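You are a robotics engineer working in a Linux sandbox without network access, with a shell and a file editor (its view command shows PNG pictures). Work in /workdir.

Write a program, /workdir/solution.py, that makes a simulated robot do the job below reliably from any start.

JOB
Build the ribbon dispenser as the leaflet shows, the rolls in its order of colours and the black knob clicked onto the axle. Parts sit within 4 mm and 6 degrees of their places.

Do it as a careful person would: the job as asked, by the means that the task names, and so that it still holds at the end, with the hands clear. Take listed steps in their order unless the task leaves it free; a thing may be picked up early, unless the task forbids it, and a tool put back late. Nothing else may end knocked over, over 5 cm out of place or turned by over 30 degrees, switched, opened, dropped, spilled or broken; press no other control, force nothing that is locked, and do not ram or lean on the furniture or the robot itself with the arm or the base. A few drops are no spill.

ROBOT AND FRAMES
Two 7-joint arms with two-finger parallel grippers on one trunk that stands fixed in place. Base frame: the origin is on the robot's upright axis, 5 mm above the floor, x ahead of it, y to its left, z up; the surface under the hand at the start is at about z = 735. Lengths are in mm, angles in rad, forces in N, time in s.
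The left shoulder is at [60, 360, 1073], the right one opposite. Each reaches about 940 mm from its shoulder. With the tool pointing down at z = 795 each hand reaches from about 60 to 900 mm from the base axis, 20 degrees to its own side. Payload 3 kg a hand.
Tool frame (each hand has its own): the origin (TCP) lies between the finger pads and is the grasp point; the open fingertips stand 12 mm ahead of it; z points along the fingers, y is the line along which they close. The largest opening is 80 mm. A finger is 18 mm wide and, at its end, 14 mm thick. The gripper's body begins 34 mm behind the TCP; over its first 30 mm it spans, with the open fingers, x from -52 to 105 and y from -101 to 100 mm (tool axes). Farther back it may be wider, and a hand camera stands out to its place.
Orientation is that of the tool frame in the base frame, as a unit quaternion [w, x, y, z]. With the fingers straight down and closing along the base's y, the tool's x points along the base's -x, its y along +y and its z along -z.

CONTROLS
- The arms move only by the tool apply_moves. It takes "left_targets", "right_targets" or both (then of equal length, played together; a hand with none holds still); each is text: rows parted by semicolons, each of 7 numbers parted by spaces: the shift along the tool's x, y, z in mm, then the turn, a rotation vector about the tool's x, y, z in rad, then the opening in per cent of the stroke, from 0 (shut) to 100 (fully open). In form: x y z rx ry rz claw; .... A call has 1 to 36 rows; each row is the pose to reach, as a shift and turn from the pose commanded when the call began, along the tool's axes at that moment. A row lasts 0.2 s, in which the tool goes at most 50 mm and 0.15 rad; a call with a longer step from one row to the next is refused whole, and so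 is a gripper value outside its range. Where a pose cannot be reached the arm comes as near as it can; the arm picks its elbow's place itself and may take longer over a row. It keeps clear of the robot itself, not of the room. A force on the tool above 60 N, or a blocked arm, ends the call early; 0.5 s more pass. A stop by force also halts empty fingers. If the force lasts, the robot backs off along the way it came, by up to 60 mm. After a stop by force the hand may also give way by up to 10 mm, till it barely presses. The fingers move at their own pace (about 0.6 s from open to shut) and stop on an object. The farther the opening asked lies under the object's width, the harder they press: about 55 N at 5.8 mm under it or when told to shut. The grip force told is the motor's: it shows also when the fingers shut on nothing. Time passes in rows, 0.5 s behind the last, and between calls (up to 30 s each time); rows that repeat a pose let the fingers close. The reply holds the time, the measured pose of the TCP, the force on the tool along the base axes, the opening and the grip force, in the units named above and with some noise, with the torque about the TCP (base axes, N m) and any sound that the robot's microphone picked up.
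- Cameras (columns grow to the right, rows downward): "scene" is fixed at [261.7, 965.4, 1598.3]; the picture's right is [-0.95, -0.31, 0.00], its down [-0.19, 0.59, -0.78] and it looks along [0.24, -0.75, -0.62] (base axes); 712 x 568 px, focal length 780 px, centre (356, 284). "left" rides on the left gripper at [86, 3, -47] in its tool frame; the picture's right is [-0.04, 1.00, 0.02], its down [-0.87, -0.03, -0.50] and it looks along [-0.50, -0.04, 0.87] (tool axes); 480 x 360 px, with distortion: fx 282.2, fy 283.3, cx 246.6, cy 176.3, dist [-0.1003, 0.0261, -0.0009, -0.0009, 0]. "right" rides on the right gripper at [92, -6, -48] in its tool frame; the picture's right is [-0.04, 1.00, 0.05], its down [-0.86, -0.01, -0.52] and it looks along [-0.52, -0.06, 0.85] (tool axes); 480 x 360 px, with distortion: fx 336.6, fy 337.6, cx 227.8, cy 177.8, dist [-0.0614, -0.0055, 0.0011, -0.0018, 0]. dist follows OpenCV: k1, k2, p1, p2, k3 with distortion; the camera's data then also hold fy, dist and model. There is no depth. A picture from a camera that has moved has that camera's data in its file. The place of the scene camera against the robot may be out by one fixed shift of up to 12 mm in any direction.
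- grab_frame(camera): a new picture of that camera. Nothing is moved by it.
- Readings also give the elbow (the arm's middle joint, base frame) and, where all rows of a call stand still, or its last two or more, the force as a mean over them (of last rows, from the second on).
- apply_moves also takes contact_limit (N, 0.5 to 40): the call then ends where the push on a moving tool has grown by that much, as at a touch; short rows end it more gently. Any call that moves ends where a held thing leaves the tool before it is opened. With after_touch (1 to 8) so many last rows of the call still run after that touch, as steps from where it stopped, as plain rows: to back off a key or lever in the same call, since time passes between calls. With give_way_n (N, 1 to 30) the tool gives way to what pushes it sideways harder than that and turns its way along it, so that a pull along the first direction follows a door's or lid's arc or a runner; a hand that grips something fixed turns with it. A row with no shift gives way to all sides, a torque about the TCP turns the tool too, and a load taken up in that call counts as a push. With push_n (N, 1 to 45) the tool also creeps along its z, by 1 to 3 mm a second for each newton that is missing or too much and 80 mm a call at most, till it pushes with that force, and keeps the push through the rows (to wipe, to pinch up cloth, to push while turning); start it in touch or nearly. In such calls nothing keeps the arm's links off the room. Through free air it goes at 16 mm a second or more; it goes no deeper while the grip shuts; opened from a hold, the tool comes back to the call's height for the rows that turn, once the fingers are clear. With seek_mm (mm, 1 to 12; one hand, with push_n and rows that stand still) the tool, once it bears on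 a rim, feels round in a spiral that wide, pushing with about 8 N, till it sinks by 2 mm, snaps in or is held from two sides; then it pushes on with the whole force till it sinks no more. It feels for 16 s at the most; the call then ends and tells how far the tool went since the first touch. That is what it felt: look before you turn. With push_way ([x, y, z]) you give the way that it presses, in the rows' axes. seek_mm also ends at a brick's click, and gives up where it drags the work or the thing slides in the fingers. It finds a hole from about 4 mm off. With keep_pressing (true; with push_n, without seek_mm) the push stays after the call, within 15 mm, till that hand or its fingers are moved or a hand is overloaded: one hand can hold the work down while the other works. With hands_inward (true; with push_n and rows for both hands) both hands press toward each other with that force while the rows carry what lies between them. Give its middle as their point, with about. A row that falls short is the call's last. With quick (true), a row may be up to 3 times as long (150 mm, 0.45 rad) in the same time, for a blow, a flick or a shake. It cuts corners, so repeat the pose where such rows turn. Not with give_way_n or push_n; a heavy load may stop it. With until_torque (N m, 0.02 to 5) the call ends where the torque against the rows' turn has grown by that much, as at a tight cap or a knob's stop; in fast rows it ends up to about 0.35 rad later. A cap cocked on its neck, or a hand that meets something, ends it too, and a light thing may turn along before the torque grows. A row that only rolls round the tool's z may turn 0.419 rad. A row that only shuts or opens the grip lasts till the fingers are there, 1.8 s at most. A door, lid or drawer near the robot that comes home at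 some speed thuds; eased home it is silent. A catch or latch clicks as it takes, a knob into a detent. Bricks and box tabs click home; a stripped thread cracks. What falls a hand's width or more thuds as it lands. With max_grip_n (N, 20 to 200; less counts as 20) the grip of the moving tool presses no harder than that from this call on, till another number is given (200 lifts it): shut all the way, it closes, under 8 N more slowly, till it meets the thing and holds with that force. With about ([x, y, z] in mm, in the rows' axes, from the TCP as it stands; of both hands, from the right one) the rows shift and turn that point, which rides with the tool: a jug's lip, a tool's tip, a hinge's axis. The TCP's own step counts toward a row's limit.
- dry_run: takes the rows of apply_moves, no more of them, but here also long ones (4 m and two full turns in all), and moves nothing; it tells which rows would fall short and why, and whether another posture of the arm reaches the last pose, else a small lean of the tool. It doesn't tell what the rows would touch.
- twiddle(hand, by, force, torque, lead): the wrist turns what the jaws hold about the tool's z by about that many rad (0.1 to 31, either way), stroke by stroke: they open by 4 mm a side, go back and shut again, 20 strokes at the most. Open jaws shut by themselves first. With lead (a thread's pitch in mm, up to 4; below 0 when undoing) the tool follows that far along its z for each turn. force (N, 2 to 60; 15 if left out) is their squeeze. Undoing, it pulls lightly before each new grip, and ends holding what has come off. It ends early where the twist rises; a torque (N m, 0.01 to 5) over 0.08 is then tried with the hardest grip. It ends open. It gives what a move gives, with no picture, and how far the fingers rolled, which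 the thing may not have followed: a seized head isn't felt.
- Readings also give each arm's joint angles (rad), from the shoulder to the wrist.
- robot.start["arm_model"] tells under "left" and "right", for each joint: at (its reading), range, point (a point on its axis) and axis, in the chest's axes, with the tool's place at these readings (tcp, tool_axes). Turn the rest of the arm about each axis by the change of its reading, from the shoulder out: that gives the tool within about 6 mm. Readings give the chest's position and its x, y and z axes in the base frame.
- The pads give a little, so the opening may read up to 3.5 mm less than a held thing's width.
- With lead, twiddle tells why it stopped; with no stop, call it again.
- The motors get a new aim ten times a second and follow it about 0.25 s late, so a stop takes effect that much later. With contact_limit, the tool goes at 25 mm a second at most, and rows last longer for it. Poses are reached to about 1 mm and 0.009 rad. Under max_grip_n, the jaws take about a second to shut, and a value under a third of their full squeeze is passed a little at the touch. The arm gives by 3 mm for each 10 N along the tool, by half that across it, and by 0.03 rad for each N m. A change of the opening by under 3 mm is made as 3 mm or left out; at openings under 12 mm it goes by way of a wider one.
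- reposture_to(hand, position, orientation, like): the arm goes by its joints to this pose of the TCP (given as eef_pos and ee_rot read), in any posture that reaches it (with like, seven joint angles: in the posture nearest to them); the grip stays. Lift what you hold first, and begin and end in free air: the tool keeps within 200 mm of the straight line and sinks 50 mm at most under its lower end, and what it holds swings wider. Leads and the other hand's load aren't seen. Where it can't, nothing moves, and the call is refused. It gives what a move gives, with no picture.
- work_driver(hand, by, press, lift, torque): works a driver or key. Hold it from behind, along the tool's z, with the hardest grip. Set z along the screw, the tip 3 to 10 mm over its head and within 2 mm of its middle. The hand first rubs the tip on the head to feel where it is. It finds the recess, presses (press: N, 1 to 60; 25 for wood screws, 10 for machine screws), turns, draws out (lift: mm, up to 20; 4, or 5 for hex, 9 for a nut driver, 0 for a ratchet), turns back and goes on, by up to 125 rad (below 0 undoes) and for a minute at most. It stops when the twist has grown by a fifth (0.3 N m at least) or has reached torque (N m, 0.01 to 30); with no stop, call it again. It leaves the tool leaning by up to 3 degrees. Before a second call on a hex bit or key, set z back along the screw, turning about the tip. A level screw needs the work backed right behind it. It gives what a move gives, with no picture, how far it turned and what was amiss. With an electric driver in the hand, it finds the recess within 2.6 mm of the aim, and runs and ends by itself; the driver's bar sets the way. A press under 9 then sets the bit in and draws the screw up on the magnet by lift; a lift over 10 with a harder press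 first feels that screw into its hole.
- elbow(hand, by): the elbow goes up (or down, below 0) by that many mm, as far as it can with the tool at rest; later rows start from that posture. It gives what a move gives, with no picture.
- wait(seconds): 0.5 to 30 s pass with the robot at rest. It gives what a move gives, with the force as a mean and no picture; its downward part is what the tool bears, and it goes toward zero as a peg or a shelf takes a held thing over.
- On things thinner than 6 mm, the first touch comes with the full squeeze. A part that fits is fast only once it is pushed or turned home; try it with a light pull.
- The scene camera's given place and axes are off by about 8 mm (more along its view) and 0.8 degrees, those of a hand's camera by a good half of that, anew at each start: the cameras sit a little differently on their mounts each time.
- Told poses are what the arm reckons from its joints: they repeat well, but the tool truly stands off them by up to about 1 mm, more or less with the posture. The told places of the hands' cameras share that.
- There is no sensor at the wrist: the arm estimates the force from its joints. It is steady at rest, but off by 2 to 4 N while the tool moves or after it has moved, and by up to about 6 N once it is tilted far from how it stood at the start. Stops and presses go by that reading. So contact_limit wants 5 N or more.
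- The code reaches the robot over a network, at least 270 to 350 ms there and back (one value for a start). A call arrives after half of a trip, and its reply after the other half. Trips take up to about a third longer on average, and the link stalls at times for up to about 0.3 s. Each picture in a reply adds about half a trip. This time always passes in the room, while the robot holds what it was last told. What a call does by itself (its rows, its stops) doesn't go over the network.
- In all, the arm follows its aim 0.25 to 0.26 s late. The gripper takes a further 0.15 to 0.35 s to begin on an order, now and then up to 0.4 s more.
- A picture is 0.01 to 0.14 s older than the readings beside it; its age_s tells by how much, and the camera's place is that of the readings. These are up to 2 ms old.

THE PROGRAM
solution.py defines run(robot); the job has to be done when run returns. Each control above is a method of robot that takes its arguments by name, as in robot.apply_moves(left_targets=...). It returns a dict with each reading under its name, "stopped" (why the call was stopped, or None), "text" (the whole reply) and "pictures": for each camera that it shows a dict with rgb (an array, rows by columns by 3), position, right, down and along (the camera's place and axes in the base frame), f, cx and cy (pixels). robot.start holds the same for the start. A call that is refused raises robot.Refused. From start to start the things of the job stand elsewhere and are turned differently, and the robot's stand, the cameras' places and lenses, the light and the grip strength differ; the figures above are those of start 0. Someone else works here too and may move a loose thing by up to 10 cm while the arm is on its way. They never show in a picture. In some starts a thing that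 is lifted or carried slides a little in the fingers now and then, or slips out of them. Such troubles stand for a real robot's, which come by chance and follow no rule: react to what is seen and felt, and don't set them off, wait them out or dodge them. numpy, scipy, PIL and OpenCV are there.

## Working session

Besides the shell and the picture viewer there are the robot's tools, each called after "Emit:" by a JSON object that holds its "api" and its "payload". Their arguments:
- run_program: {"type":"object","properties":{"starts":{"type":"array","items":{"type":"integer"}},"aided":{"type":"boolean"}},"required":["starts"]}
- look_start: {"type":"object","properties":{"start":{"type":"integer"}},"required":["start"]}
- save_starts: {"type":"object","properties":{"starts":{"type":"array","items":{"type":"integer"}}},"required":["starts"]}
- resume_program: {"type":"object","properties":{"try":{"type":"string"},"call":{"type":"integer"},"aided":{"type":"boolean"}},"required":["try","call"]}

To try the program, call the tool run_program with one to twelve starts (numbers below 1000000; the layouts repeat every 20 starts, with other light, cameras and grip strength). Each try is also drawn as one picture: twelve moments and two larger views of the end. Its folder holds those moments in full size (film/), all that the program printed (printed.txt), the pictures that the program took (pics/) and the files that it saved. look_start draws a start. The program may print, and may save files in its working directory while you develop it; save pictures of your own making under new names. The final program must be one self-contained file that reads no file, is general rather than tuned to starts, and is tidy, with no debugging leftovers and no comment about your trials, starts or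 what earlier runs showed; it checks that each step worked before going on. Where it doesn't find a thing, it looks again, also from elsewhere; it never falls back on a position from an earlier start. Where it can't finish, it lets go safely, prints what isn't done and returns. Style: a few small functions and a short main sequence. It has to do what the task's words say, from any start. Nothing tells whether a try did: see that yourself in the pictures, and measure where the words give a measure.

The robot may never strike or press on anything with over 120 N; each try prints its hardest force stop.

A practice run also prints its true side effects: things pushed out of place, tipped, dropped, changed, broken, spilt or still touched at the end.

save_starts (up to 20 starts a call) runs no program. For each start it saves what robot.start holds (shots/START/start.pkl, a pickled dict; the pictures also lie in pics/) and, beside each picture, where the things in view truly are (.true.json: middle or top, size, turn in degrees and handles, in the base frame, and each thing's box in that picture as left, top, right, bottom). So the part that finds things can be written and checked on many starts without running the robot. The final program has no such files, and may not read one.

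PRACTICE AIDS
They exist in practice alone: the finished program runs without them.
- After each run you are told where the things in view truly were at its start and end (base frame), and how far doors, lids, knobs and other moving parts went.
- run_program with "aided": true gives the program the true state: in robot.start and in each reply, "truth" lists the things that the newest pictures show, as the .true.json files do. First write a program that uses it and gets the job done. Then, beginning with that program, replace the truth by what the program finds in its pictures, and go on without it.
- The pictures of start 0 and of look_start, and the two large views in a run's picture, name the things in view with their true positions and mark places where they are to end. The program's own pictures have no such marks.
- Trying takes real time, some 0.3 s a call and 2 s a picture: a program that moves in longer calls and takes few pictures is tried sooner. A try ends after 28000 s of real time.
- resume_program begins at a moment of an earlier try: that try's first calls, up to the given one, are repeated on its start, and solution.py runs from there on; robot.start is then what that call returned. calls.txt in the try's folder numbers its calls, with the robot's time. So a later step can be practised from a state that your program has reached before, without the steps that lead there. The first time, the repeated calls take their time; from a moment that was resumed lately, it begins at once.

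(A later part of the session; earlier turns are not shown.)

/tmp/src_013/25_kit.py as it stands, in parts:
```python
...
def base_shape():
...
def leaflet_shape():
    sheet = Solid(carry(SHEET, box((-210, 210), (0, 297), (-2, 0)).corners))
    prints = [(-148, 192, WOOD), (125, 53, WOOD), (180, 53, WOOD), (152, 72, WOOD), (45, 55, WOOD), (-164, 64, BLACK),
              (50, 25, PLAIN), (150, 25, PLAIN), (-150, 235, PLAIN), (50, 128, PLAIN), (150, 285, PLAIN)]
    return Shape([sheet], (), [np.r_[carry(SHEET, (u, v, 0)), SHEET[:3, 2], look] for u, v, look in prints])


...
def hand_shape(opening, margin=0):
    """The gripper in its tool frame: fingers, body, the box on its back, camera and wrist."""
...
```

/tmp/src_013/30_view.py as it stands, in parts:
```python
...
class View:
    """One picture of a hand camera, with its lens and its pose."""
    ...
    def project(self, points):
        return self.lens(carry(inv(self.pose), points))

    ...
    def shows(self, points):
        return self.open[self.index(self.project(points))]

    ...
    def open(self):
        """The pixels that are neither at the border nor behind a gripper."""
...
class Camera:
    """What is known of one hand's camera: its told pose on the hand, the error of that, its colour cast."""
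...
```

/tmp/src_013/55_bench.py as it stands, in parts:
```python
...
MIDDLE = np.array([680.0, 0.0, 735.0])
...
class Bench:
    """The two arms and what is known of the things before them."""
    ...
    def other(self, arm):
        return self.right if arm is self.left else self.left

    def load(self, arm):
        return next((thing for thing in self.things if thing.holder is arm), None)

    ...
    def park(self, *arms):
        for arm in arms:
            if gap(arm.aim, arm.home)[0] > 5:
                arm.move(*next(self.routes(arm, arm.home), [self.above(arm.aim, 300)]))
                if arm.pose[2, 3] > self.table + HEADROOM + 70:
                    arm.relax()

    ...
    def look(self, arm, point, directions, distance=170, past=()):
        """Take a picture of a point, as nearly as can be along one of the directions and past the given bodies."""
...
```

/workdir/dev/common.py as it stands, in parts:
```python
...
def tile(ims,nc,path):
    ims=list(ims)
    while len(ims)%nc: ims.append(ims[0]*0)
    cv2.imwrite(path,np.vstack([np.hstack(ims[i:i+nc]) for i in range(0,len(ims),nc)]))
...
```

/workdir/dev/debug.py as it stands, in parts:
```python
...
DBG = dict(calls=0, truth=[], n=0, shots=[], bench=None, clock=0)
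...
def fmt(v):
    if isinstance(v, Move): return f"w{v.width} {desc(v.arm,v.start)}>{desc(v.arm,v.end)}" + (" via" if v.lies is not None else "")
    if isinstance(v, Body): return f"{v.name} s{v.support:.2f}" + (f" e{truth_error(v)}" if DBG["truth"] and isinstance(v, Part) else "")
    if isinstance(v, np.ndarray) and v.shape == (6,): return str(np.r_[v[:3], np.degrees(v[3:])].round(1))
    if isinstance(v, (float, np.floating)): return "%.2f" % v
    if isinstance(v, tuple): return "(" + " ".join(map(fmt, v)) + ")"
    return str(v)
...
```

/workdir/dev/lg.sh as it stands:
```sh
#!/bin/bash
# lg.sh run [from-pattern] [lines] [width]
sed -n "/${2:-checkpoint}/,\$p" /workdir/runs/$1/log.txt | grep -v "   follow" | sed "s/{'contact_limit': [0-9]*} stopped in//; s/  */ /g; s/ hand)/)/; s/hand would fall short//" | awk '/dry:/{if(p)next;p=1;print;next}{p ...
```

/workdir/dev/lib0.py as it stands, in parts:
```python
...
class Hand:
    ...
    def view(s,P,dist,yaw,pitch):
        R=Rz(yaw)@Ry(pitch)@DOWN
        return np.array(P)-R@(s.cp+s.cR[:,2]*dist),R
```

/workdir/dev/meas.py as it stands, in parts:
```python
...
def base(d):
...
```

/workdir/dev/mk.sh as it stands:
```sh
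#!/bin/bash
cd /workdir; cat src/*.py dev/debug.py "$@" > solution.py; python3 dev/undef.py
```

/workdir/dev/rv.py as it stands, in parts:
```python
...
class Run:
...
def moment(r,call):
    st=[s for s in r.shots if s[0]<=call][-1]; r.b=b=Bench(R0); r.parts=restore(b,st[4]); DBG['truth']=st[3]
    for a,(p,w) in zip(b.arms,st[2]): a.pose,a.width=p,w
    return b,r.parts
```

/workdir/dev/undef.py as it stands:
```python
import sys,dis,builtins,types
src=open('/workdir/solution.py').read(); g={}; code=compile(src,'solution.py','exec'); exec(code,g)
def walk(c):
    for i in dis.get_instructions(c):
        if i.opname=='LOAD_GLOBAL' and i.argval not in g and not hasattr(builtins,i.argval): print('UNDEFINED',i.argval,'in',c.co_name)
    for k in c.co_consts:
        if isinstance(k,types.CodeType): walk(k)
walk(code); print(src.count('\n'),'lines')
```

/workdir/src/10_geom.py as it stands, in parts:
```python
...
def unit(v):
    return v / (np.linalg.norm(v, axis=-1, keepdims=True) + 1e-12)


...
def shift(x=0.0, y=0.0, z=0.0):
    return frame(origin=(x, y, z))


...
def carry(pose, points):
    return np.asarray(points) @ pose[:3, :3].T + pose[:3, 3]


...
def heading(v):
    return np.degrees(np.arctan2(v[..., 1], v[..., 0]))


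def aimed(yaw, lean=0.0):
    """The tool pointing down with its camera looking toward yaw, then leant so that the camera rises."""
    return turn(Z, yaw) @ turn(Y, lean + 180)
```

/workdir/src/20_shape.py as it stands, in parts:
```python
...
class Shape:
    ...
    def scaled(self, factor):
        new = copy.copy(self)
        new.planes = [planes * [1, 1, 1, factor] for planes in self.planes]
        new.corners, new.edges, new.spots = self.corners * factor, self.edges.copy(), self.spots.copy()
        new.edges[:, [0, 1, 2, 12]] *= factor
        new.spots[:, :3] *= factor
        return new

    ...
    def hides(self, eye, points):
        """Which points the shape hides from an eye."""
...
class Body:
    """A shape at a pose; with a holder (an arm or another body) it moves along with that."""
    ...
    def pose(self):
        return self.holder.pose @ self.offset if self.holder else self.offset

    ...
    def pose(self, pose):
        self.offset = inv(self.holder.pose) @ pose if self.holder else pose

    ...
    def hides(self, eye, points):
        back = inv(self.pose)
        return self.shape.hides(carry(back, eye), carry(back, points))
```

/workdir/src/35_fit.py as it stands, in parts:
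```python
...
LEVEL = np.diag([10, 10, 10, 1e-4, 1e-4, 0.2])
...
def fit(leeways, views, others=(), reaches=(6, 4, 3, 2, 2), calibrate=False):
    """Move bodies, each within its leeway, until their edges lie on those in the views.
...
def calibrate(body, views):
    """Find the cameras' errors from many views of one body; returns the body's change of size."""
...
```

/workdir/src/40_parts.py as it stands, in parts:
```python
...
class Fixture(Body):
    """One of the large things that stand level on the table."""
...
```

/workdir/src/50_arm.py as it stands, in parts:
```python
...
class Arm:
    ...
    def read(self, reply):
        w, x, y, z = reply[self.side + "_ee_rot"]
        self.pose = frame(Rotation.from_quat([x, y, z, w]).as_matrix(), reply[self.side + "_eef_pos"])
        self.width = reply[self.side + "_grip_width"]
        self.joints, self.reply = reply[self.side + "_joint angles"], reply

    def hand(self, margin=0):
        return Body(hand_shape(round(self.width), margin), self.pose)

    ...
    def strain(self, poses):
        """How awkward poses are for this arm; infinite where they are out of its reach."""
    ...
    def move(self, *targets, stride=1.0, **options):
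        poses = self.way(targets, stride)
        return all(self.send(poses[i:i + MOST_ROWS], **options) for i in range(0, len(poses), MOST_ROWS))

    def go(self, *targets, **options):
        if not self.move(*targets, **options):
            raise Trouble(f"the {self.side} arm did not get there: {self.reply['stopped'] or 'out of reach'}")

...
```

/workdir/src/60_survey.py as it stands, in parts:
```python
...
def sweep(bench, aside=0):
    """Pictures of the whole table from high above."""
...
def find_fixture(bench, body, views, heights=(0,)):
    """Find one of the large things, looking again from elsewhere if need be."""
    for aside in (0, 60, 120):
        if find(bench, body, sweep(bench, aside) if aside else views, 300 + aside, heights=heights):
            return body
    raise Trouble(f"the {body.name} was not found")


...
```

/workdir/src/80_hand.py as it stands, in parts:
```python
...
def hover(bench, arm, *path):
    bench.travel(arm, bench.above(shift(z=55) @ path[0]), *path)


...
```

```bash
cd /workdir; dev/lg.sh 015_start3 "plan purple" 40 220
```

```text
[190 403s] plan purple roll w51 l(714,210,765 y-94 l17 d604 r-25)>l(539,92,768 y-103 l17 d491 r-17)
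[193 408s] pick purple roll s0.78 e[ 0.4 2.3 -1.5] (1.08 1.21)
[196 416s] TROUBLE the fingers did not close on the purple roll
[206 429s] find base s0.94 e[ 0.3 0.4 -2.5] True 25 0.45 [524.3 27.5 728.3] [-0.23 -0.97 -0. ]
[212 439s] find purple roll s0.75 e[ 0.4 0.7 -2.1] True 25 0.32 [714.4 209.7 761.9] [ 0.12 0.99 -0.01]
[213 444s] plan purple roll w51 l(714,210,764 y-97 l17 d602 r-27)>l(540,92,767 y-103 l17 d491 r-17)
[216 449s] pick purple roll s0.78 e[ 0.3 2. -2. ] (1.31 0.19)
[219 456s] TROUBLE the fingers did not close on the purple roll
[252 501s] find orange roll s0.73 e[ 0.3 0. -2.3] True 25 0.39 [605.3 301. 761.7] [ 0.11 0.99 -0. ]
[258 511s] find blue roll s0.83 e[ 0.3 -0.2 -2.5] True 25 0.39 [611.3 354.8 761.5] [-0.11 -0.99 0. ]
[264 522s] find green roll s0.76 e[ 1.2 0.8 -2.8] True 25 0.30 [726.2 315.8 761.2] [-0.11 -0.99 -0. ]
[270 533s] find yellow roll s0.80 e[-0.1 0.7 -2.3] True 25 0.41 [719.9 262.7 761.7] [-0.1 -0.99 0. ]
[276 544s] find red roll s0.70 e[ 0.9 0.5 -2.4] True 25 0.32 [599.9 248.5 761.6] [ 0.11 0.99 -0.01]
[282 556s] find base s0.92 e[ 0.2 0.4 -2.5] True 25 0.46 [524.2 27.5 728.3] [-0.23 -0.97 -0. ]
[288 566s] find purple roll s0.75 e[ 0.4 0.7 -2.3] True 25 0.41 [714.4 209.7 761.7] [-0.12 -0.99 0.01]
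[290 573s] plan purple roll w51 l(714,210,764 y-97 l17 d602 r-27)>l(540,92,767 y-103 l17 d491 r-17)
[293 578s] pick purple roll s0.79 e[ 0.2 1.8 -2.2] (1.18 0.21)
[296 585s] TROUBLE the fingers did not close on the purple roll
[296 585s] CRASH Traceback (most recent call last):
 File "solution.py", line 1729, in run
 try: _run0(robot)
 ~~~~~^^^^^^^
 File "solution.py", line 1638, in run
 persist({Axle: thread, Knob: click_on}.get(type(part), put_in), bench, part)
 ~~~~~~~^^^^^^^^^^^^^^^^^^^^^^^^^^^^^^^^^^^^^^^^^^^^^^^^^^^^^^^^^^^^^^^^^^^^^
 File "solution.py", line 1627, in persist
 raise Trouble(reason)
<run_path>.Trouble: the fingers did not close on the purple roll

[296 585s] cpu 111.48
```

```bash
cd /workdir; ls runs/015_start3 | head -60 | tr '\n' ' '; sed -n 194,198p runs/015_start3/calls.txt | cut -c1-250; ls runs/015_start3/film; python3 - <<'EOF'
import pickle,numpy as np
ck,sh=pickle.load(open('/workdir/runs/015_start3/ck.pkl','rb'))[:2]
for s in sh:
    if 120<s[0]<200: print(s[0],s[1],[w for p,w in s[2]],end='; ')
EOF
```

```text
calls.txt ck.pkl f092_follow_base.jpg f099_follow_base.jpg f108_find_base.jpg f114_follow_left_cheek.jpg f122_follow_left_cheek.jpg f127_follow_base.jpg f127_follow_left_cheek.jpg f132_follow_base.jpg f143_check_left_cheek.jpg f143_follow_base.jpg f149_follow_right_cheek.jpg f157_follow_right_cheek.jpg f162_follow_base.jpg f162_follow_right_cheek.jpg f166_follow_base.jpg f171_follow_base.jpg f177_follow_base.jpg f187_check_right_cheek.jpg f187_follow_base.jpg f193_follow_purple_roll.jpg f206_find_base.jpg f212_find_purple_roll.jpg f216_follow_purple_roll.jpg f252_find_orange_roll.jpg f258_find_blue_roll.jpg f264_find_green_roll.jpg f270_find_yellow_roll.jpg f276_find_red_roll.jpg f282_find_base.jpg f288_find_purple_roll.jpg f293_follow_purple_roll.jpg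 film film.png log.txt pics printed.txt solution.py 194 410.8 s apply_moves
195 413.5 s apply_moves
196 415.6 s apply_moves
197 417.0 s apply_moves
198 419.4 s apply_moves
00_0s.png
01_27s.png
02_49s.png
03_71s.png
04_119s.png
05_170s.png
06_209s.png
07_265s.png
08_333s.png
09_414s.png
10_485s.png
11_585s.png
122 right [79.9, 10.3]; 124 right [79.9, 10.3]; 127 left [79.9, 10.3]; 131 left [79.9, 10.3]; 132 right [79.9, 10.3]; 140 left [79.9, 79.9]; 143 left [79.9, 79.9]; 149 right [79.9, 79.9]; 157 right [79.9, 10.3]; 159 right [79.9, 10.3]; 162 left [79.9, 10.3]; 165 left [79.9, 10.3]; 166 right [79.9, 10.3]; 170 left [79.9, 10.3]; 171 right [79.9, 10.3]; 176 left [79.9, 10.3]; 177 right [79.9, 10.3]; 184 right [79.9, 79.9]; 187 right [79.9, 79.9]; 193 left [79.9, 79.9]; 
```

```bash
cd /workdir; grep -h "^\[.*grip .*roll" runs/015_start*/log.txt | awk '{print $NF}' | tr '\n' ' '; python3 -c "
import cv2
a=cv2.imread('runs/015_start3/film/11_585s.png');print(a.shape)
a=cv2.imread('runs/015_start3/film.png');print(a.shape)"
```

```text
45.50 45.50 45.00 45.00 45.50 45.50 45.50 45.20 45.20 45.00 45.00 45.00 45.00 45.00 45.00 45.20 45.20 47.30 47.30 46.90 46.90 47.30 47.30 46.90 46.90 46.90 46.90 47.30 47.30 48.90 48.90 48.90 48.90 48.90 48.90 48.80 48.80 48.80 48.80 48.90 48.90 46.40 46.40 46.40 46.40 46.70 46.70 46.40 46.40 46.40 46.40 46.40 46.40 46.00 46.00 45.80 45.80 45.80 45.80 45.90 45.90 45.80 45.80 (400, 640, 3)
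(1000, 1280, 3)
```

View /workdir/runs/015_start3/f193_follow_purple_roll.jpg

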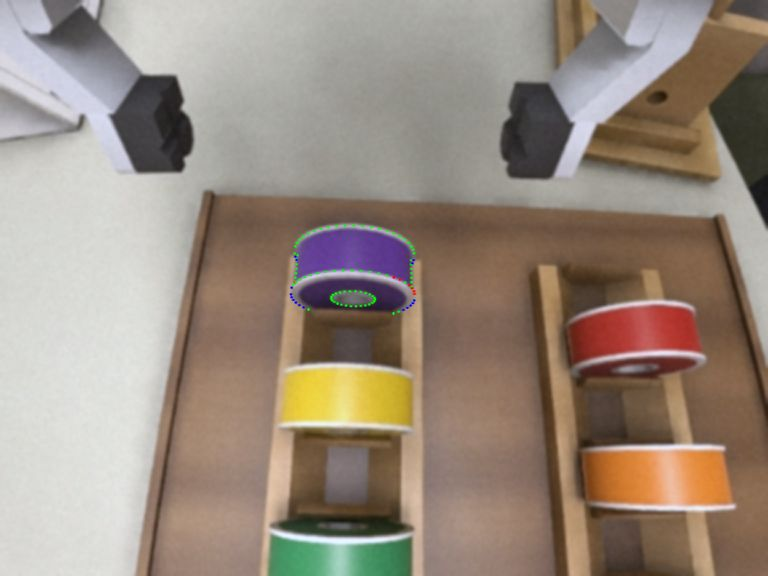

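```bash
cd /workdir; cat > dev/ex6.py <<'EOF'

def run(robot):
    bench = Bench(robot)
    views = sweep(bench)
    scale = 0.96
    rough = find_fixture(bench, Fixture("base", base_shape().scaled(scale), MIDDLE), views, range(-15, 25))
    bench.table, centre = rough.pose[2, 3], rough.pose[:3, 3]
    first = rough.pose.copy()
    bench.leaflet = find_fixture(bench, Fixture("leaflet", leaflet_shape(), MIDDLE + 300 * X), views[3::5], (-12, -6, 0, 6))
    close = []
    for arm in bench.arms:
        bench.park(bench.other(arm))
        bearing = heading(centre - arm.shoulder)
        for yaw in (-90, -40, 0, 40, 90):
            for slant in (8, 27, 55):
                close.append(bench.look(arm, centre, [aimed(bearing + yaw, -slant)[:3, 2]], 170))
    scale *= calibrate(rough, [view for view in views if view.shows(centre)] + close)
    out = []
    for arm in bench.arms:
        bench.park(bench.other(arm))
        tools = np.array([rough.pose @ shift(0, -48 * scale, 9 * scale + 12) @ aimed(yaw) for yaw in (-90, 90)])
        tool = tools[np.argmin(arm.strain(tools))]
        arm.opening = 0
        hover(bench, arm, tool)
        arm.go(shift(z=10) @ tool)
        for limit in (6, 11):
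            arm.move(shift(z=-8) @ tool, stride=0.03, contact_limit=limit)
            z, f = arm.pose[2, 3], arm.reply[arm.side + "_wrist_force"][2]
            arm.read(bench.robot.wait(seconds=0.5))
            out.append((arm.side, limit, z, f, arm.pose[2, 3], arm.reply[arm.side + "_wrist_force"][2]))
            arm.move(shift(z=10) @ tool)
        arm.move(shift(z=60) @ tool)
    pickle.dump((dict(first=first, pose=rough.pose, scale=scale, touch=out), DBG["shots"]), open("ck.pkl", "wb"))
EOF
dev/mk.sh dev/ex6.py
```

```text
1765 lines
```

Emit:
{"api": "run_program", "payload": {"starts": [0,3,6,7,11,14,17,19], "aided": true}}

```text
start 0: the simulator could not run this start; take another

start 3: the program ran to its end; ended at 248 s after 141 calls; force stops 0; side effects: none; picture: runs/016_start3/film.png
truly, at the start (base frame, mm): ribbon dispenser base middle [608.0, 47.0, 746.0], turned -18.0 degrees; ribbon roll middle [714.0, 209.0, 764.0], turned 168.0 degrees; ribbon roll middle [605.0, 301.0, 765.0], turned 131.0 degrees; ribbon roll middle [611.0, 355.0, 764.0], turned 174.0 degrees; ribbon roll middle [725.0, 315.0, 764.0], turned 174.0 degrees; ribbon roll middle [720.0, 262.0, 764.0], turned 174.0 degrees; ribbon roll middle [600.0, 249.0, 764.0], turned 173.0 degrees; wooden cheek middle [764.0, -224.0, 779.0], turned 86.0 degrees; wooden cheek middle [758.0, -306.0, 779.0], turned 86.0 degrees; steel axle middle [655.0, -283.0, 745.0], turned 9.0 degrees; wooden rail middle [547.0, -285.0, 750.0], turned 107.0 degrees; black end knob middle [767.0, -377.0, 745.0], turned 12.0 degrees; parts board middle [660.0, 282.0, 744.0], turned -96.0 degrees; parts board middle [673.0, -269.0, 741.0], turned -94.0 degrees;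 yellow t-shirt middle [869.0, 587.0, 762.0], its own corners (two of the hem, then the upper outer ends) [[948.0, 595.0, 732.0], [876.0, 584.0, 732.0], [816.0, 684.0, 732.0], [927.0, 513.0, 732.0]], the middle of its top edge [784.0, 607.0, 736.0], 20% lying open; folded blue t-shirt middle [608.0, 698.0, 762.0], turned -87.0 degrees
truly, at the end (base frame, mm): ribbon dispenser base middle [608.0, 47.0, 746.0], turned -18.0 degrees; ribbon roll middle [714.0, 209.0, 764.0], turned 168.0 degrees; ribbon roll middle [605.0, 301.0, 765.0], turned 131.0 degrees; ribbon roll middle [611.0, 355.0, 764.0], turned 174.0 degrees; ribbon roll middle [725.0, 315.0, 764.0], turned 174.0 degrees; ribbon roll middle [720.0, 262.0, 764.0], turned 174.0 degrees; ribbon roll middle [600.0, 249.0, 764.0], turned 173.0 degrees; wooden cheek middle [764.0, -224.0, 779.0], turned 86.0 degrees; wooden cheek middle [758.0, -306.0, 779.0], turned 86.0 degrees; steel axle middle [655.0, -283.0, 745.0], turned 9.0 degrees; wooden rail middle [547.0, -285.0, 750.0], turned 107.0 degrees; black end knob middle [767.0, -377.0, 745.0], turned 12.0 degrees; parts board middle [660.0, 282.0, 744.0], turned -96.0 degrees; parts board middle [673.0, -269.0, 741.0], turned -94.0 degrees; leaflet middle [980.0, -113.0, 863.0], turned -86.0 degrees

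start 6: the simulator could not run this start; take another

start 7: the simulator could not run this start; take another

start 11: the program crashed; ended at 296 s after 131 calls; force stops 0; side effects: none; picture: runs/016_start11/film.png
truly, at the start (base frame, mm): ribbon dispenser base middle [756.0, -157.0, 760.0], turned -147.0 degrees; ribbon roll middle [783.0, 93.0, 778.0], turned -22.0 degrees; ribbon roll middle [679.0, 177.0, 778.0], turned 166.0 degrees; ribbon roll middle [791.0, 193.0, 778.0], turned -7.0 degrees; ribbon roll middle [787.0, 143.0, 778.0], turned -7.0 degrees; ribbon roll middle [675.0, 127.0, 778.0], turned 5.0 degrees; ribbon roll middle [683.0, 227.0, 778.0], turned -132.0 degrees; wooden cheek middle [807.0, -415.0, 792.0], turned 99.0 degrees; wooden cheek middle [813.0, -468.0, 792.0], turned 88.0 degrees; steel axle middle [712.0, -438.0, 764.0], turned 178.0 degrees; wooden rail middle [606.0, -471.0, 763.0], turned 75.0 degrees; black end knob middle [832.0, -518.0, 760.0], turned 48.0 degrees; parts board middle [732.0, -436.0, 755.0], turned -92.0 degrees; parts board middle [731.0, 161.0, 758.0], turned -95.0 degrees
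truly, at the end (base frame, mm): ribbon dispenser base middle [756.0, -157.0, 760.0], turned -147.0 degrees; ribbon roll middle [783.0, 93.0, 778.0], turned -22.0 degrees; ribbon roll middle [679.0, 177.0, 778.0], turned 166.0 degrees; ribbon roll middle [791.0, 193.0, 778.0], turned -7.0 degrees; ribbon roll middle [787.0, 143.0, 778.0], turned -7.0 degrees; ribbon roll middle [675.0, 127.0, 778.0], turned 5.0 degrees; ribbon roll middle [683.0, 227.0, 778.0], turned -132.0 degrees; wooden cheek middle [807.0, -415.0, 792.0], turned 99.0 degrees; wooden cheek middle [813.0, -468.0, 792.0], turned 88.0 degrees; steel axle middle [712.0, -438.0, 764.0], turned 178.0 degrees; wooden rail middle [606.0, -471.0, 763.0], turned 75.0 degrees; black end knob middle [832.0, -518.0, 760.0], turned 48.0 degrees
Traceback (most recent call last):
  File "solution.py", line 1756, in run
    hover(bench, arm, tool)
    ~~~~~^^^^^^^^^^^^^^^^^^
  File "solution.py", line 1370, in hover
    bench.travel(arm, bench.above(shift(z=55) @ path[0]), *path)
    ~~~~~~~~~~~~^^^^^^^^^^^^^^^^^^^^^^^^^^^^^^^^^^^^^^^^^^^^^^^^
  File "solution.py", line 1006, in travel
    raise Trouble(f"the {arm.side} arm found no way")
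<run_path>.Trouble: the left arm found no way

start 14: the program ran to its end; ended at 307 s after 152 calls; force stops 0; side effects: none; picture: runs/016_start14/film.png
truly, at the start (base frame, mm): ribbon dispenser base middle [778.0, -52.0, 757.0], turned -117.0 degrees; ribbon roll middle [697.0, 193.0, 775.0], turned -6.0 degrees; ribbon roll middle [814.0, 206.0, 775.0], turned 16.0 degrees; ribbon roll middle [820.0, 258.0, 775.0], turned -9.0 degrees; ribbon roll middle [703.0, 245.0, 775.0], turned 27.0 degrees; ribbon roll middle [808.0, 155.0, 775.0], turned -5.0 degrees; ribbon roll middle [709.0, 297.0, 775.0], turned -9.0 degrees; wooden cheek middle [862.0, -380.0, 789.0], turned 91.0 degrees; wooden cheek middle [862.0, -460.0, 789.0], turned 91.0 degrees; steel axle middle [757.0, -434.0, 761.0], turned -180.0 degrees; wooden rail middle [670.0, -447.0, 762.0], turned 88.0 degrees; black end knob middle [877.0, -546.0, 756.0], turned -16.0 degrees; parts board middle [756.0, 226.0, 755.0], turned -97.0 degrees
truly, at the end (base frame, mm): ribbon dispenser base middle [779.0, -53.0, 757.0], turned -117.0 degrees; ribbon roll middle [697.0, 193.0, 775.0], turned -6.0 degrees; ribbon roll middle [814.0, 206.0, 775.0], turned 16.0 degrees; ribbon roll middle [820.0, 258.0, 775.0], turned -9.0 degrees; ribbon roll middle [703.0, 245.0, 775.0], turned 27.0 degrees; ribbon roll middle [808.0, 155.0, 775.0], turned -5.0 degrees; ribbon roll middle [709.0, 297.0, 775.0], turned -9.0 degrees; wooden cheek middle [862.0, -380.0, 789.0], turned 91.0 degrees; wooden cheek middle [862.0, -460.0, 789.0], turned 91.0 degrees; steel axle middle [757.0, -434.0, 761.0], turned -180.0 degrees; wooden rail middle [670.0, -447.0, 762.0], turned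 88.0 degrees; black end knob middle [877.0, -546.0, 756.0], turned -16.0 degrees; parts board middle [756.0, 226.0, 755.0], turned -97.0 degrees; leaflet middle [1073.0, -101.0, 875.0], turned -88.0 degrees; parts board middle [777.0, -431.0, 752.0], turned -89.0 degrees

start 17: the simulator could not run this start; take another

start 19: the program crashed; ended at 217 s after 139 calls; force stops 0; side effects: none; picture: runs/016_start19/film.png
truly, at the start (base frame, mm): ribbon dispenser base middle [756.0, 185.0, 760.0], turned -131.0 degrees; ribbon roll middle [796.0, 427.0, 777.0], turned -18.0 degrees; ribbon roll middle [686.0, 498.0, 777.0], turned -5.0 degrees; ribbon roll middle [798.0, 378.0, 777.0], turned -83.0 degrees; ribbon roll middle [687.0, 449.0, 777.0], turned 75.0 degrees; ribbon roll middle [795.0, 476.0, 777.0], turned 67.0 degrees; ribbon roll middle [688.0, 400.0, 777.0], turned 1.0 degrees; wooden cheek middle [892.0, -114.0, 791.0], turned 100.0 degrees; wooden cheek middle [899.0, -166.0, 791.0], turned 106.0 degrees; steel axle middle [789.0, -155.0, 762.0], turned -21.0 degrees; wooden rail middle [712.0, -177.0, 763.0], turned -113.0 degrees; black end knob middle [934.0, -210.0, 759.0], turned 44.0 degrees; parts board middle [814.0, -161.0, 755.0], turned -74.0 degrees
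truly, at the end (base frame, mm): ribbon dispenser base middle [756.0, 185.0, 760.0], turned -131.0 degrees; ribbon roll middle [796.0, 427.0, 777.0], turned -18.0 degrees; ribbon roll middle [686.0, 498.0, 777.0], turned -5.0 degrees; ribbon roll middle [798.0, 378.0, 777.0], turned -83.0 degrees; ribbon roll middle [687.0, 449.0, 777.0], turned 75.0 degrees; ribbon roll middle [795.0, 476.0, 777.0], turned 67.0 degrees; ribbon roll middle [688.0, 400.0, 777.0], turned 1.0 degrees; wooden cheek middle [892.0, -114.0, 791.0], turned 100.0 degrees; wooden cheek middle [899.0, -166.0, 791.0], turned 106.0 degrees; steel axle middle [789.0, -155.0, 762.0], turned -21.0 degrees; wooden rail middle [712.0, -177.0, 763.0], turned -113.0 degrees; black end knob middle [934.0, -210.0, 759.0], turned 44.0 degrees
Traceback (most recent call last):
  File "solution.py", line 1756, in run
    hover(bench, arm, tool)
    ~~~~~^^^^^^^^^^^^^^^^^^
  File "solution.py", line 1370, in hover
    bench.travel(arm, bench.above(shift(z=55) @ path[0]), *path)
    ~~~~~~~~~~~~^^^^^^^^^^^^^^^^^^^^^^^^^^^^^^^^^^^^^^^^^^^^^^^^
  File "solution.py", line 1006, in travel
    raise Trouble(f"the {arm.side} arm found no way")
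<run_path>.Trouble: the right arm found no way
```

```bash
cd /workdir; ls runs | grep 016; cat > dev/t10.py <<'EOF'
exec(open('/workdir/dev/rv.py').read())
def views_of(d):
    files=[f for f in sorted(glob.glob(d+'/pics/*.png'),key=lambda f:int(f.split('/')[-1].split('_')[0])) if '/000_' not in f]
    info,shots=pickle.load(open(d+'/ck.pkl','rb')); cams={'left':Camera(None),'right':Camera(None)}; out=[]
    for (c,side,hs,*_),f in zip(shots,files):
        pic=json.load(open(f[:-4]+'.json')); pic['rgb']=cv2.imread(f)[...,::-1]
        v=View(pic,cams[side],[Body(hand_shape(round(w),3),p) for p,w in (hs[::-1] if side=='right' else hs)]); v.side=side; v.rgb=pic['rgb']; out.append(v)
    return info,shots,out,cams
for s in sys.argv[1:]:
    info,shots,vs,cams=views_of('/workdir/runs/'+s)
    b=[t for sh in shots for t in sh[3] if 'base' in t['name']][0]; tz=b['centre'][2]-14.9*b['size'][0]/220
    print(s,'true z %.1f sc %.4f'%(tz,b['size'][0]/220),'all: %.1f %.4f'%(info['pose'][2,3],info['scale']))
    for t in info['touch']: print('   ',t[0],t[1],'%.1f %.1f | %.1f %.1f'%(t[2]-9*info['scale']-tz,t[3],t[4]-9*info['scale']-tz,t[5]))
    centre=info['first'][:3,3]; far=[v for v in vs[:10] if v.shows(centre)]; close=vs[10:]
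    print('   slants',[round(np.degrees(np.arccos(-unit(centre-v.pose[:3,3])[2]))) for v in close],[round(np.linalg.norm(centre-v.pose[:3,3])) for v in close])
    for name,pick_ in (('27',[1,4,7,10,13]),('mix',[2,3,8,9,14]),('mix2',[0,5,6,11,12]),('8+55',[0,2,3,5,6,8,9,11,12,14])):
        for c in cams.values(): c.error=np.zeros(6)
        r=Fixture('base',base_shape().scaled(.96),X); r.pose=info['first']
        sc=.96*calibrate(r,far+[close[i+k] for k in (0,15) for i in pick_])
        print('   ',name,'dz %.1f sc %.4f'%(r.pose[2,3]-tz,sc),*[fmt(c.error) for c in cams.values()],flush=True)
EOF
cat dev/par.sh; dev/par.sh dev/t10.py 016_start3 016_start14
```

```text
016_start0
016_start11
016_start14
016_start17
016_start19
016_start3
016_start6
016_start7
#!/bin/bash
# par.sh script paths... : run in two halves
s=$1; shift; a=("$@"); n=$(( (${#a[@]}+1)/2 ))
python3 $s "${a[@]:0:n}" > /workdir/dev/o1.txt 2>&1 & python3 $s "${a[@]:n}" > /workdir/dev/o2.txt 2>&1; wait; cat /workdir/dev/o1.txt /workdir/dev/o2.txt
016_start3 true z 730.7 sc 1.0273 all: 730.6 1.0226
    left 6 13.6 3.2 | 13.6 3.2
    left 11 13.8 1.2 | 13.8 1.2
    right 6 13.1 1.3 | 13.1 1.2
    right 11 13.2 0.6 | 13.2 0.7
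   slants [18, 33, 33, 18, 33, 33, 18, 32, 32, 18, 33, 33, 18, 18, 32, 13, 27, 27, 13, 27, 42, 13, 27, 42, 13, 27, 42, 13, 27, 42] [211, 211, 211, 211, 211, 211, 211, 211, 211, 211, 211, 211, 211, 211, 212, 211, 211, 211, 211, 211, 211, 211, 211, 211, 211, 211, 211, 211, 211, 211]
    27 dz 0.3 sc 1.0228 [-4.   4.7 -3.2  0.4  0.5  0.2] [-6.5  0.   9.3 -0.2 -0.1  0.3]
    mix dz 0.1 sc 1.0226 [-4.   4.6 -3.   0.4  0.4  0.2] [-6.2  0.   9.5 -0.2 -0.1  0.3]
    mix2 dz -0.2 sc 1.0224 [-4.1  4.5 -2.7  0.4  0.5  0.2] [-6.3 -0.6  9.7 -0.3 -0.1  0.3]
    8+55 dz -0.1 sc 1.0225 [-4.   4.5 -2.7  0.4  0.4  0.2] [-6.2 -0.4  9.7 -0.2 -0.1  0.3]
016_start14 true z 742.1 sc 1.0000 all: 741.7 0.9953
    left 6 12.9 -1.6 | 12.8 -1.5
    left 11 12.9 -1.6 | 12.6 -2.0
    right 6 12.7 0.8 | 12.7 0.8
    right 11 13.0 2.0 | 13.0 1.8
   slants [1, 1, 58, 1, 45, 58, 1, 45, 58, 1, 45, 58, 1, 1, 45, 11, 41, 41, 11, 41, 41, 11, 41, 41, 11, 41, 41, 11, 11, 41] [262, 262, 261, 261, 261, 261, 261, 261, 261, 261, 261, 262, 262, 262, 261, 211, 211, 212, 211, 211, 211, 211, 210, 210, 211, 211, 211, 211, 211, 211]
    27 dz -0.2 sc 0.9949 [-0.1  1.5 -3.8 -0.2 -0.1 -0.5] [-1.4 -0.2 -1.2  0.1 -0.3 -0.4]
    mix dz -0.4 sc 0.9951 [-0.2  1.5 -3.8 -0.2 -0.1 -0.5] [-2.  -0.5 -0.8  0.  -0.3 -0.4]
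    mix2 dz -0.4 sc 0.9953 [-0.1  1.3 -3.8 -0.2 -0.1 -0.5] [-1.8 -0.6 -0.9 -0.  -0.3 -0.4]
    8+55 dz -0.4 sc 0.9953 [-0.3  1.3 -3.8 -0.2 -0.1 -0.5] [-2.  -0.6 -0.8 -0.  -0.2 -0.4]
```

```bash
cd /workdir; cat > dev/t11.py <<'EOF'
exec(open('/workdir/dev/rv.py').read())
for s in sys.argv[1:]:
    r=Run(s); vs=r.views(0,min(r.ck)); b=r.b
    t=[t for sh in r.shots for t in sh[3] if 'base' in t['name']][0]; tz=t['centre'][2]-14.9*t['size'][0]/220
    centre=b.base.pose[:3,3]; far=[v for v in vs[:10] if v.shows(centre)]; close=vs[10:20]
    print(s,'dz %.1f'%(centre[2]-tz),'slants',[round(np.degrees(np.arccos(-unit(centre-v.pose[:3,3])[2]))) for v in close],[round(np.linalg.norm(centre-v.pose[:3,3])) for v in close],len(far))
    for dz in (-6,0,6):
        for a in b.arms: a.camera.error=np.zeros(6)
        f=Fixture('base',base_shape().scaled(.96),X); f.pose=shift(z=dz)@b.base.pose
        sc=.96*calibrate(f,far+close); o='dz %.1f sc %.4f s%.2f'%(f.pose[2,3]-tz,sc,f.support)
        sc*=fit({f:LEVEL},far+close,reaches=(3,3,2,2,2,2),calibrate=True)
        print('   ',dz,o,'dz %.1f sc %.4f s%.2f'%(f.pose[2,3]-tz,sc,f.support),*[fmt(a.camera.error) for a in b.arms],flush=True)
EOF
dev/par.sh dev/t11.py 015_start3 015_start6 015_start11 015_start7
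```

```text
015_start3 dz -2.3 slants [30, 31, 32, 31, 17, 28, 28, 27, 25, 24] [223, 227, 228, 227, 226, 214, 214, 213, 210, 208] 6
    -6 dz -2.6 sc 1.0222 s0.89 dz -2.5 sc 1.0222 s0.89 [-3.8  3.  -0.8  0.4  0.4  0.3] [-6.4 -1.5 11.7 -0.2 -0.1  0.3]
    0 dz -2.5 sc 1.0222 s0.89 dz -2.5 sc 1.0222 s0.89 [-3.8  3.  -0.8  0.4  0.4  0.3] [-6.4 -1.5 11.8 -0.2 -0.1  0.3]
    6 dz -2.4 sc 1.0222 s0.89 dz -2.5 sc 1.0222 s0.89 [-3.8  3.  -0.8  0.4  0.4  0.3] [-6.4 -1.5 11.7 -0.2 -0.1  0.3]
015_start6 dz -1.9 slants [28, 27, 26, 26, 27, 15, 31, 31, 32, 33] [205, 203, 202, 202, 202, 204, 203, 204, 207, 209] 6
    -6 dz -1.9 sc 0.9395 s0.91 dz -1.8 sc 0.9395 s0.91 [ 0.2  0.1  0.8  0.3 -0.2  0.4] [ 1.1 -3.3 -0.6  0.1  0.5  0.1]
    0 dz -1.8 sc 0.9396 s0.91 dz -1.8 sc 0.9395 s0.91 [ 0.2  0.1  0.8  0.3 -0.2  0.4] [ 1.1 -3.3 -0.6  0.1  0.5  0.1]
    6 dz -1.7 sc 0.9396 s0.91 dz -1.8 sc 0.9395 s0.91 [ 0.2  0.1  0.8  0.3 -0.2  0.4] [ 1.1 -3.3 -0.6  0.1  0.5  0.1]
015_start11 dz 0.8 slants [57, 45, 45, 45, 3, 19, 33, 33, 33, 31] [278, 281, 282, 282, 277, 257, 259, 259, 258, 252] 8
    -6 dz 0.8 sc 0.9605 s0.94 dz 0.8 sc 0.9604 s0.94 [ -2.2  -2.1 -11.3   0.1   0.2   0. ] [-1.1  6.  11.   0.1  0.2  0.6]
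    0 dz 0.8 sc 0.9605 s0.94 dz 0.8 sc 0.9604 s0.94 [ -2.2  -2.1 -11.3   0.1   0.2   0. ] [-1.1  6.  11.   0.1  0.2  0.6]
    6 dz 0.8 sc 0.9605 s0.94 dz 0.8 sc 0.9605 s0.94 [ -2.2  -2.1 -11.3   0.1   0.2   0. ] [-1.1  6.  10.9  0.1  0.2  0.6]
015_start7 dz -0.4 slants [40, 39, 39, 39, 40, 18, 33, 34, 35, 36] [199, 198, 198, 199, 200, 205, 205, 207, 210, 212] 8
    -6 dz -0.4 sc 0.9315 s0.93 dz -0.3 sc 0.9314 s0.93 [ 3.7  1.2  2.9  0.  -0.  -0.1] [-0.  -2.7 -4.1 -0.   0.2 -0.3]
    0 dz -0.3 sc 0.9314 s0.93 dz -0.3 sc 0.9315 s0.93 [ 3.7  1.2  2.9  0.  -0.  -0.1] [-0.  -2.7 -4.2 -0.   0.2 -0.3]
    6 dz -0.3 sc 0.9314 s0.93 dz -0.3 sc 0.9314 s0.93 [ 3.7  1.1  2.9  0.  -0.  -0.1] [-0.  -2.7 -4.1 -0.   0.2 -0.3]
```

```bash
cd /workdir; grep -n "plan red" runs/015_start6/log.txt | head -2; dev/lg.sh 015_start6 "plan red" 24 230; grep -h "^\[[0-9 ]*s\] in " runs/015_start6/log.txt | head -12 | cut -c1-150
```

```text
120:[279 598s] plan red roll w47 l(672,354,771 y-88 l0 d533 r-42)>l(602,-37,774 y-90 l-0 d592 r-9)
160:[333 704s] plan red roll w46 l(450,380,1100 y-0 l5 d402 r42)>l(602,-38,774 y-90 l-0 d592 r-9)
[279 598s] plan red roll w47 l(672,354,771 y-88 l0 d533 r-42)>l(602,-37,774 y-90 l-0 d592 r-9)
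[282 602s] pick red roll s0.74 e[-0.1 0.1 -1.6] (0.43 0.71)
[289 616s] grip red roll s0.90 e[-0.9 0.8 -1.5] [ 0. 0.2 -0.1 0. -0.1 -0. ] 1 46.40
[291 621s] sight base s0.79 e[-0.1 -0.6 -2.4] [ 0.1 -0.1 -0.2 -0. 0. -0.1]
[291 621s] grip red roll s0.86 e[ 0.1 0.7 -2.1] [-0. 0.1 0. 0. 0. -0. ] 1 46.40
[292 624s] at [ 0.5 0.4 27.6 0. 0. -0. ]
[293 627s] move: row 11 (left): touch; l[ 0.6 0. 0.8 -0.1 0.24 0.17][603. -38. 779.]
[294 627s] in [-0. 0.8 5.8 0.2 -0.1 -0.2] base s0.85 e[ 0.2 -0.6 -2.6] [ 0. 0.3 -0.2 0. 0. 0. ]
[296 632s] at [-0.8 1.7 27. 0.1 -0. -0.2]
[297 635s] move: row 11 (left): touch; l[-1.3 -1.2 0.7 0.09 0.05 0.26][605. -38. 779.]
[298 635s] in [ 0.2 2.6 5.7 0.3 -0.1 -0.2] base s0.95 e[ 0.3 0.4 -2.7] [ 0. 0.1 -0.1 -0.1 0. -0. ]
[300 640s] at [ 1.3 -0.3 27.8 0.3 0. -0.2]
[301 643s] move: row 11 (left): touch; l[-0.2 0.1 1.4 -0.08 0.05 0.2 ][602. -40. 779.]
[302 643s] in [ 2. -0.6 6.2 0.3 -0.1 -0.2] base s0.96 e[ 0.2 1.4 -2.9] [-0. -0.1 -0.2 0. -0. -0. ]
[304 648s] at [-1.9 -1.5 27.4 0.3 0.1 -0.2]
[305 651s] move: row 11 (left): touch; l[ 0.4 -1.3 2.3 0.01 0.21 0.1 ][602. -37. 779.]
[306 651s] in [-0.9 -0.3 5.9 0.5 -0.3 -0.3] base s0.95 e[ 0.4 -0.9 -2.8] [ 0.3 0.2 0. 0. -0. -0.1]
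[308 655s] at [ 0.3 -1.5 27.2 0.2 -0. 0.2]
[309 658s] move: row 11 (left): touch; l[ 1.3 -1. 2. -0.1 0.44 0.25][601. -38. 779.]
[310 658s] in [-0.3 -1.2 5.7 0.4 -0.2 -0.2] base s0.96 e[ 0.4 -0.9 -2.8] [-0. 0. 0.1 0. -0.1 0.1]
[312 663s] at [-1.4 0.2 27.1 0.2 0.2 -0. ]
[313 666s] move: row 11 (left): touch; l[ 0.4 -0.6 2.4 0.03 0.16 0.17][605. -37. 778.]
[314 666s] in [-1.4 2.3 5.6 0.5 -0.5 -0.3] base s0.86 e[ 0.5 -0.3 -2.8] [ 0.4 0. -0.1 0. 0.1 -0.1]
[316 671s] at [ 1.5 1.4 27.6 0.1 0.1 0.2]
[131 289s] in [-0.2 -0.6 -0.1 -0.   0.1  0.3] base s0.88 e[-0.3 -0.2 -1.8] [ 0.8  1.4 -0.  -0.  -0.1 -0.3]
[165 364s] in [-0.4  0.6  0.1 -0.1  0.  -0.4] base s0.91 e[ 0.4 -1.6 -1.9] [-1.3  0.7  0.   0.1  0.1  0.3]
[191 420s] in [ 0.2  0.4  1.9  0.1  0.1 -0.2] base s0.86 e[ 0.8  0.6 -2. ] [-0.2  0.3  0.   0.   0.   0. ]
[216 470s] in [-0.2 -0.7  1.2 -0.3 -0.2  0.2] base s0.90 e[ 0.2  0.1 -1.8] [ 0.5  0.4  0.1  0.1  0.1 -0.1]
[242 522s] in [ 1.2  0.7  1.9  0.2 -0.4  0.1] base s0.90 e[-0.6  0.  -1.4] [-0.4 -0.8  0.4 -0.   0.2 -0.2]
[268 573s] in [-0.1 -0.5  1.3  0.2  0.1 -0.3] base s0.96 e[ 0.1 -0.5 -2.5] [ 0.1  0.1 -0.2  0.  -0.1  0.1]
[294 627s] in [-0.   0.8  5.8  0.2 -0.1 -0.2] base s0.85 e[ 0.2 -0.6 -2.6] [ 0.   0.3 -0.2  0.   0.   0. ]
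[298 635s] in [ 0.2  2.6  5.7  0.3 -0.1 -0.2] base s0.95 e[ 0.3  0.4 -2.7] [ 0.   0.1 -0.1 -0.1  0.  -0. ]
[302 643s] in [ 2.  -0.6  6.2  0.3 -0.1 -0.2] base s0.96 e[ 0.2  1.4 -2.9] [-0.  -0.1 -0.2  0.  -0.  -0. ]
[306 651s] in [-0.9 -0.3  5.9  0.5 -0.3 -0.3] base s0.95 e[ 0.4 -0.9 -2.8] [ 0.3  0.2  0.   0.  -0.  -0.1]
[310 658s] in [-0.3 -1.2  5.7  0.4 -0.2 -0.2] base s0.96 e[ 0.4 -0.9 -2.8] [-0.   0.   0.1  0.  -0.1  0.1]
[314 666s] in [-1.4  2.3  5.6  0.5 -0.5 -0.3] base s0.86 e[ 0.5 -0.3 -2.8] [ 0.4  0.  -0.1  0.   0.1 -0.1]
```

```bash
cd /workdir; cat > /tmp/a.py <<'EOF'
exec(open('/workdir/dev/rv.py').read())
r=Run('015_start11'); ims=[]
for c,side,hs,tr,st in r.shots:
    if st is None: continue
    o=hs[side=='left'][0]; me=hs[side!='left'][0]
    if o[2,3]<900 and me[2,3]<1050:
        b,parts=moment(r,c); v=r.views(c)[0]
        d=(v.pose[:3,3]-o[:3,3])@o[:3,:3]
        print(c,side,d.round(),v.shows(o[:3,3]),end='; ')
EOF
python3 /tmp/a.py
```

```text
127 left [ -11. -316.  -71.] True; 131 left [ -10. -315.  -97.] True; 160 left [ -7. 314. -71.] True; 164 left [-11. 313. -97.] True; 348 left [-220.  165.  -17.] True; 352 left [-195.    1. -144.] True; 358 left [-237.  181.  -71.] True; 361 left [-209.    5. -182.] False; 365 left [-540.   -5.  -32.] True; 368 left [-513.   -4.  -37.] True; 369 right [-432.  -15.  204.] False; 374 left [-358.   -5.  -68.] True; 375 right [-279.  -14.  163.] False; 382 left [-360.   -4.   79.] True; 383 right [-278.  -15.  200.] False; 431 right [-334. -244.  -56.] True; 439 left [-279.    4.  184.] True; 440 right [-278.   -7.  141.] False; 442 left [-280.    4.  184.] True; 443 right [-278.   -8.  142.] False; 445 left [-281.    4.  182.] True; 446 right [-278.   -8.  142.] False; 448 left [-282.    5.  182.] True; 449 right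 [-278.   -9.  141.] False; 451 left [-282.    6.  180.] True; 452 right [-278.   -9.  140.] False; 454 left [-283.    7.  179.] True; 455 right [-279.  -11.  139.] False; 457 left [-283.    8.  178.] True; 458 right [-279.  -11.  139.] False; 460 left [-283.    8.  176.] True; 461 right [-278.  -13.  137.] False; 517 left [-223.  126.   15.] True; 520 left [-231.  126.   -5.] True; 
```

```bash
cd /workdir; cat > /tmp/a.py <<'EOF'
exec(open('/workdir/dev/rv.py').read())
r=Run('015_start11'); ims=[]
for c in (127,160,348,517,352,374):
        b,parts=moment(r,c); v=r.views(c)[0]; o=b.other(getattr(b,v.side)); h=o.hand(); sc=5
        im=cv2.resize(np.ascontiguousarray(v.rgb[...,::-1]),None,fx=sc,fy=sc,interpolation=cv2.INTER_CUBIC); im=np.uint8(255*(im/255.)**0.6)
        P=carry(h.pose,h.shape.edges[:,:3]); P=P[~h.hides(v.pose[:3,3],P)]
        for p in v.project(P): cv2.circle(im,tuple(((p+.5)*sc-.5).astype(int)),1,(0,255,0),-1)
        q=(v.project(carry(h.pose,(0,0,-15)))*sc); ims.append(cv2.getRectSubPix(im,(450,450),(float(q[0]),float(q[1])))[::-1,::-1])
tile(ims,3,'/tmp/a.png')
EOF
python3 /tmp/a.py
```

```text
(no output)
```

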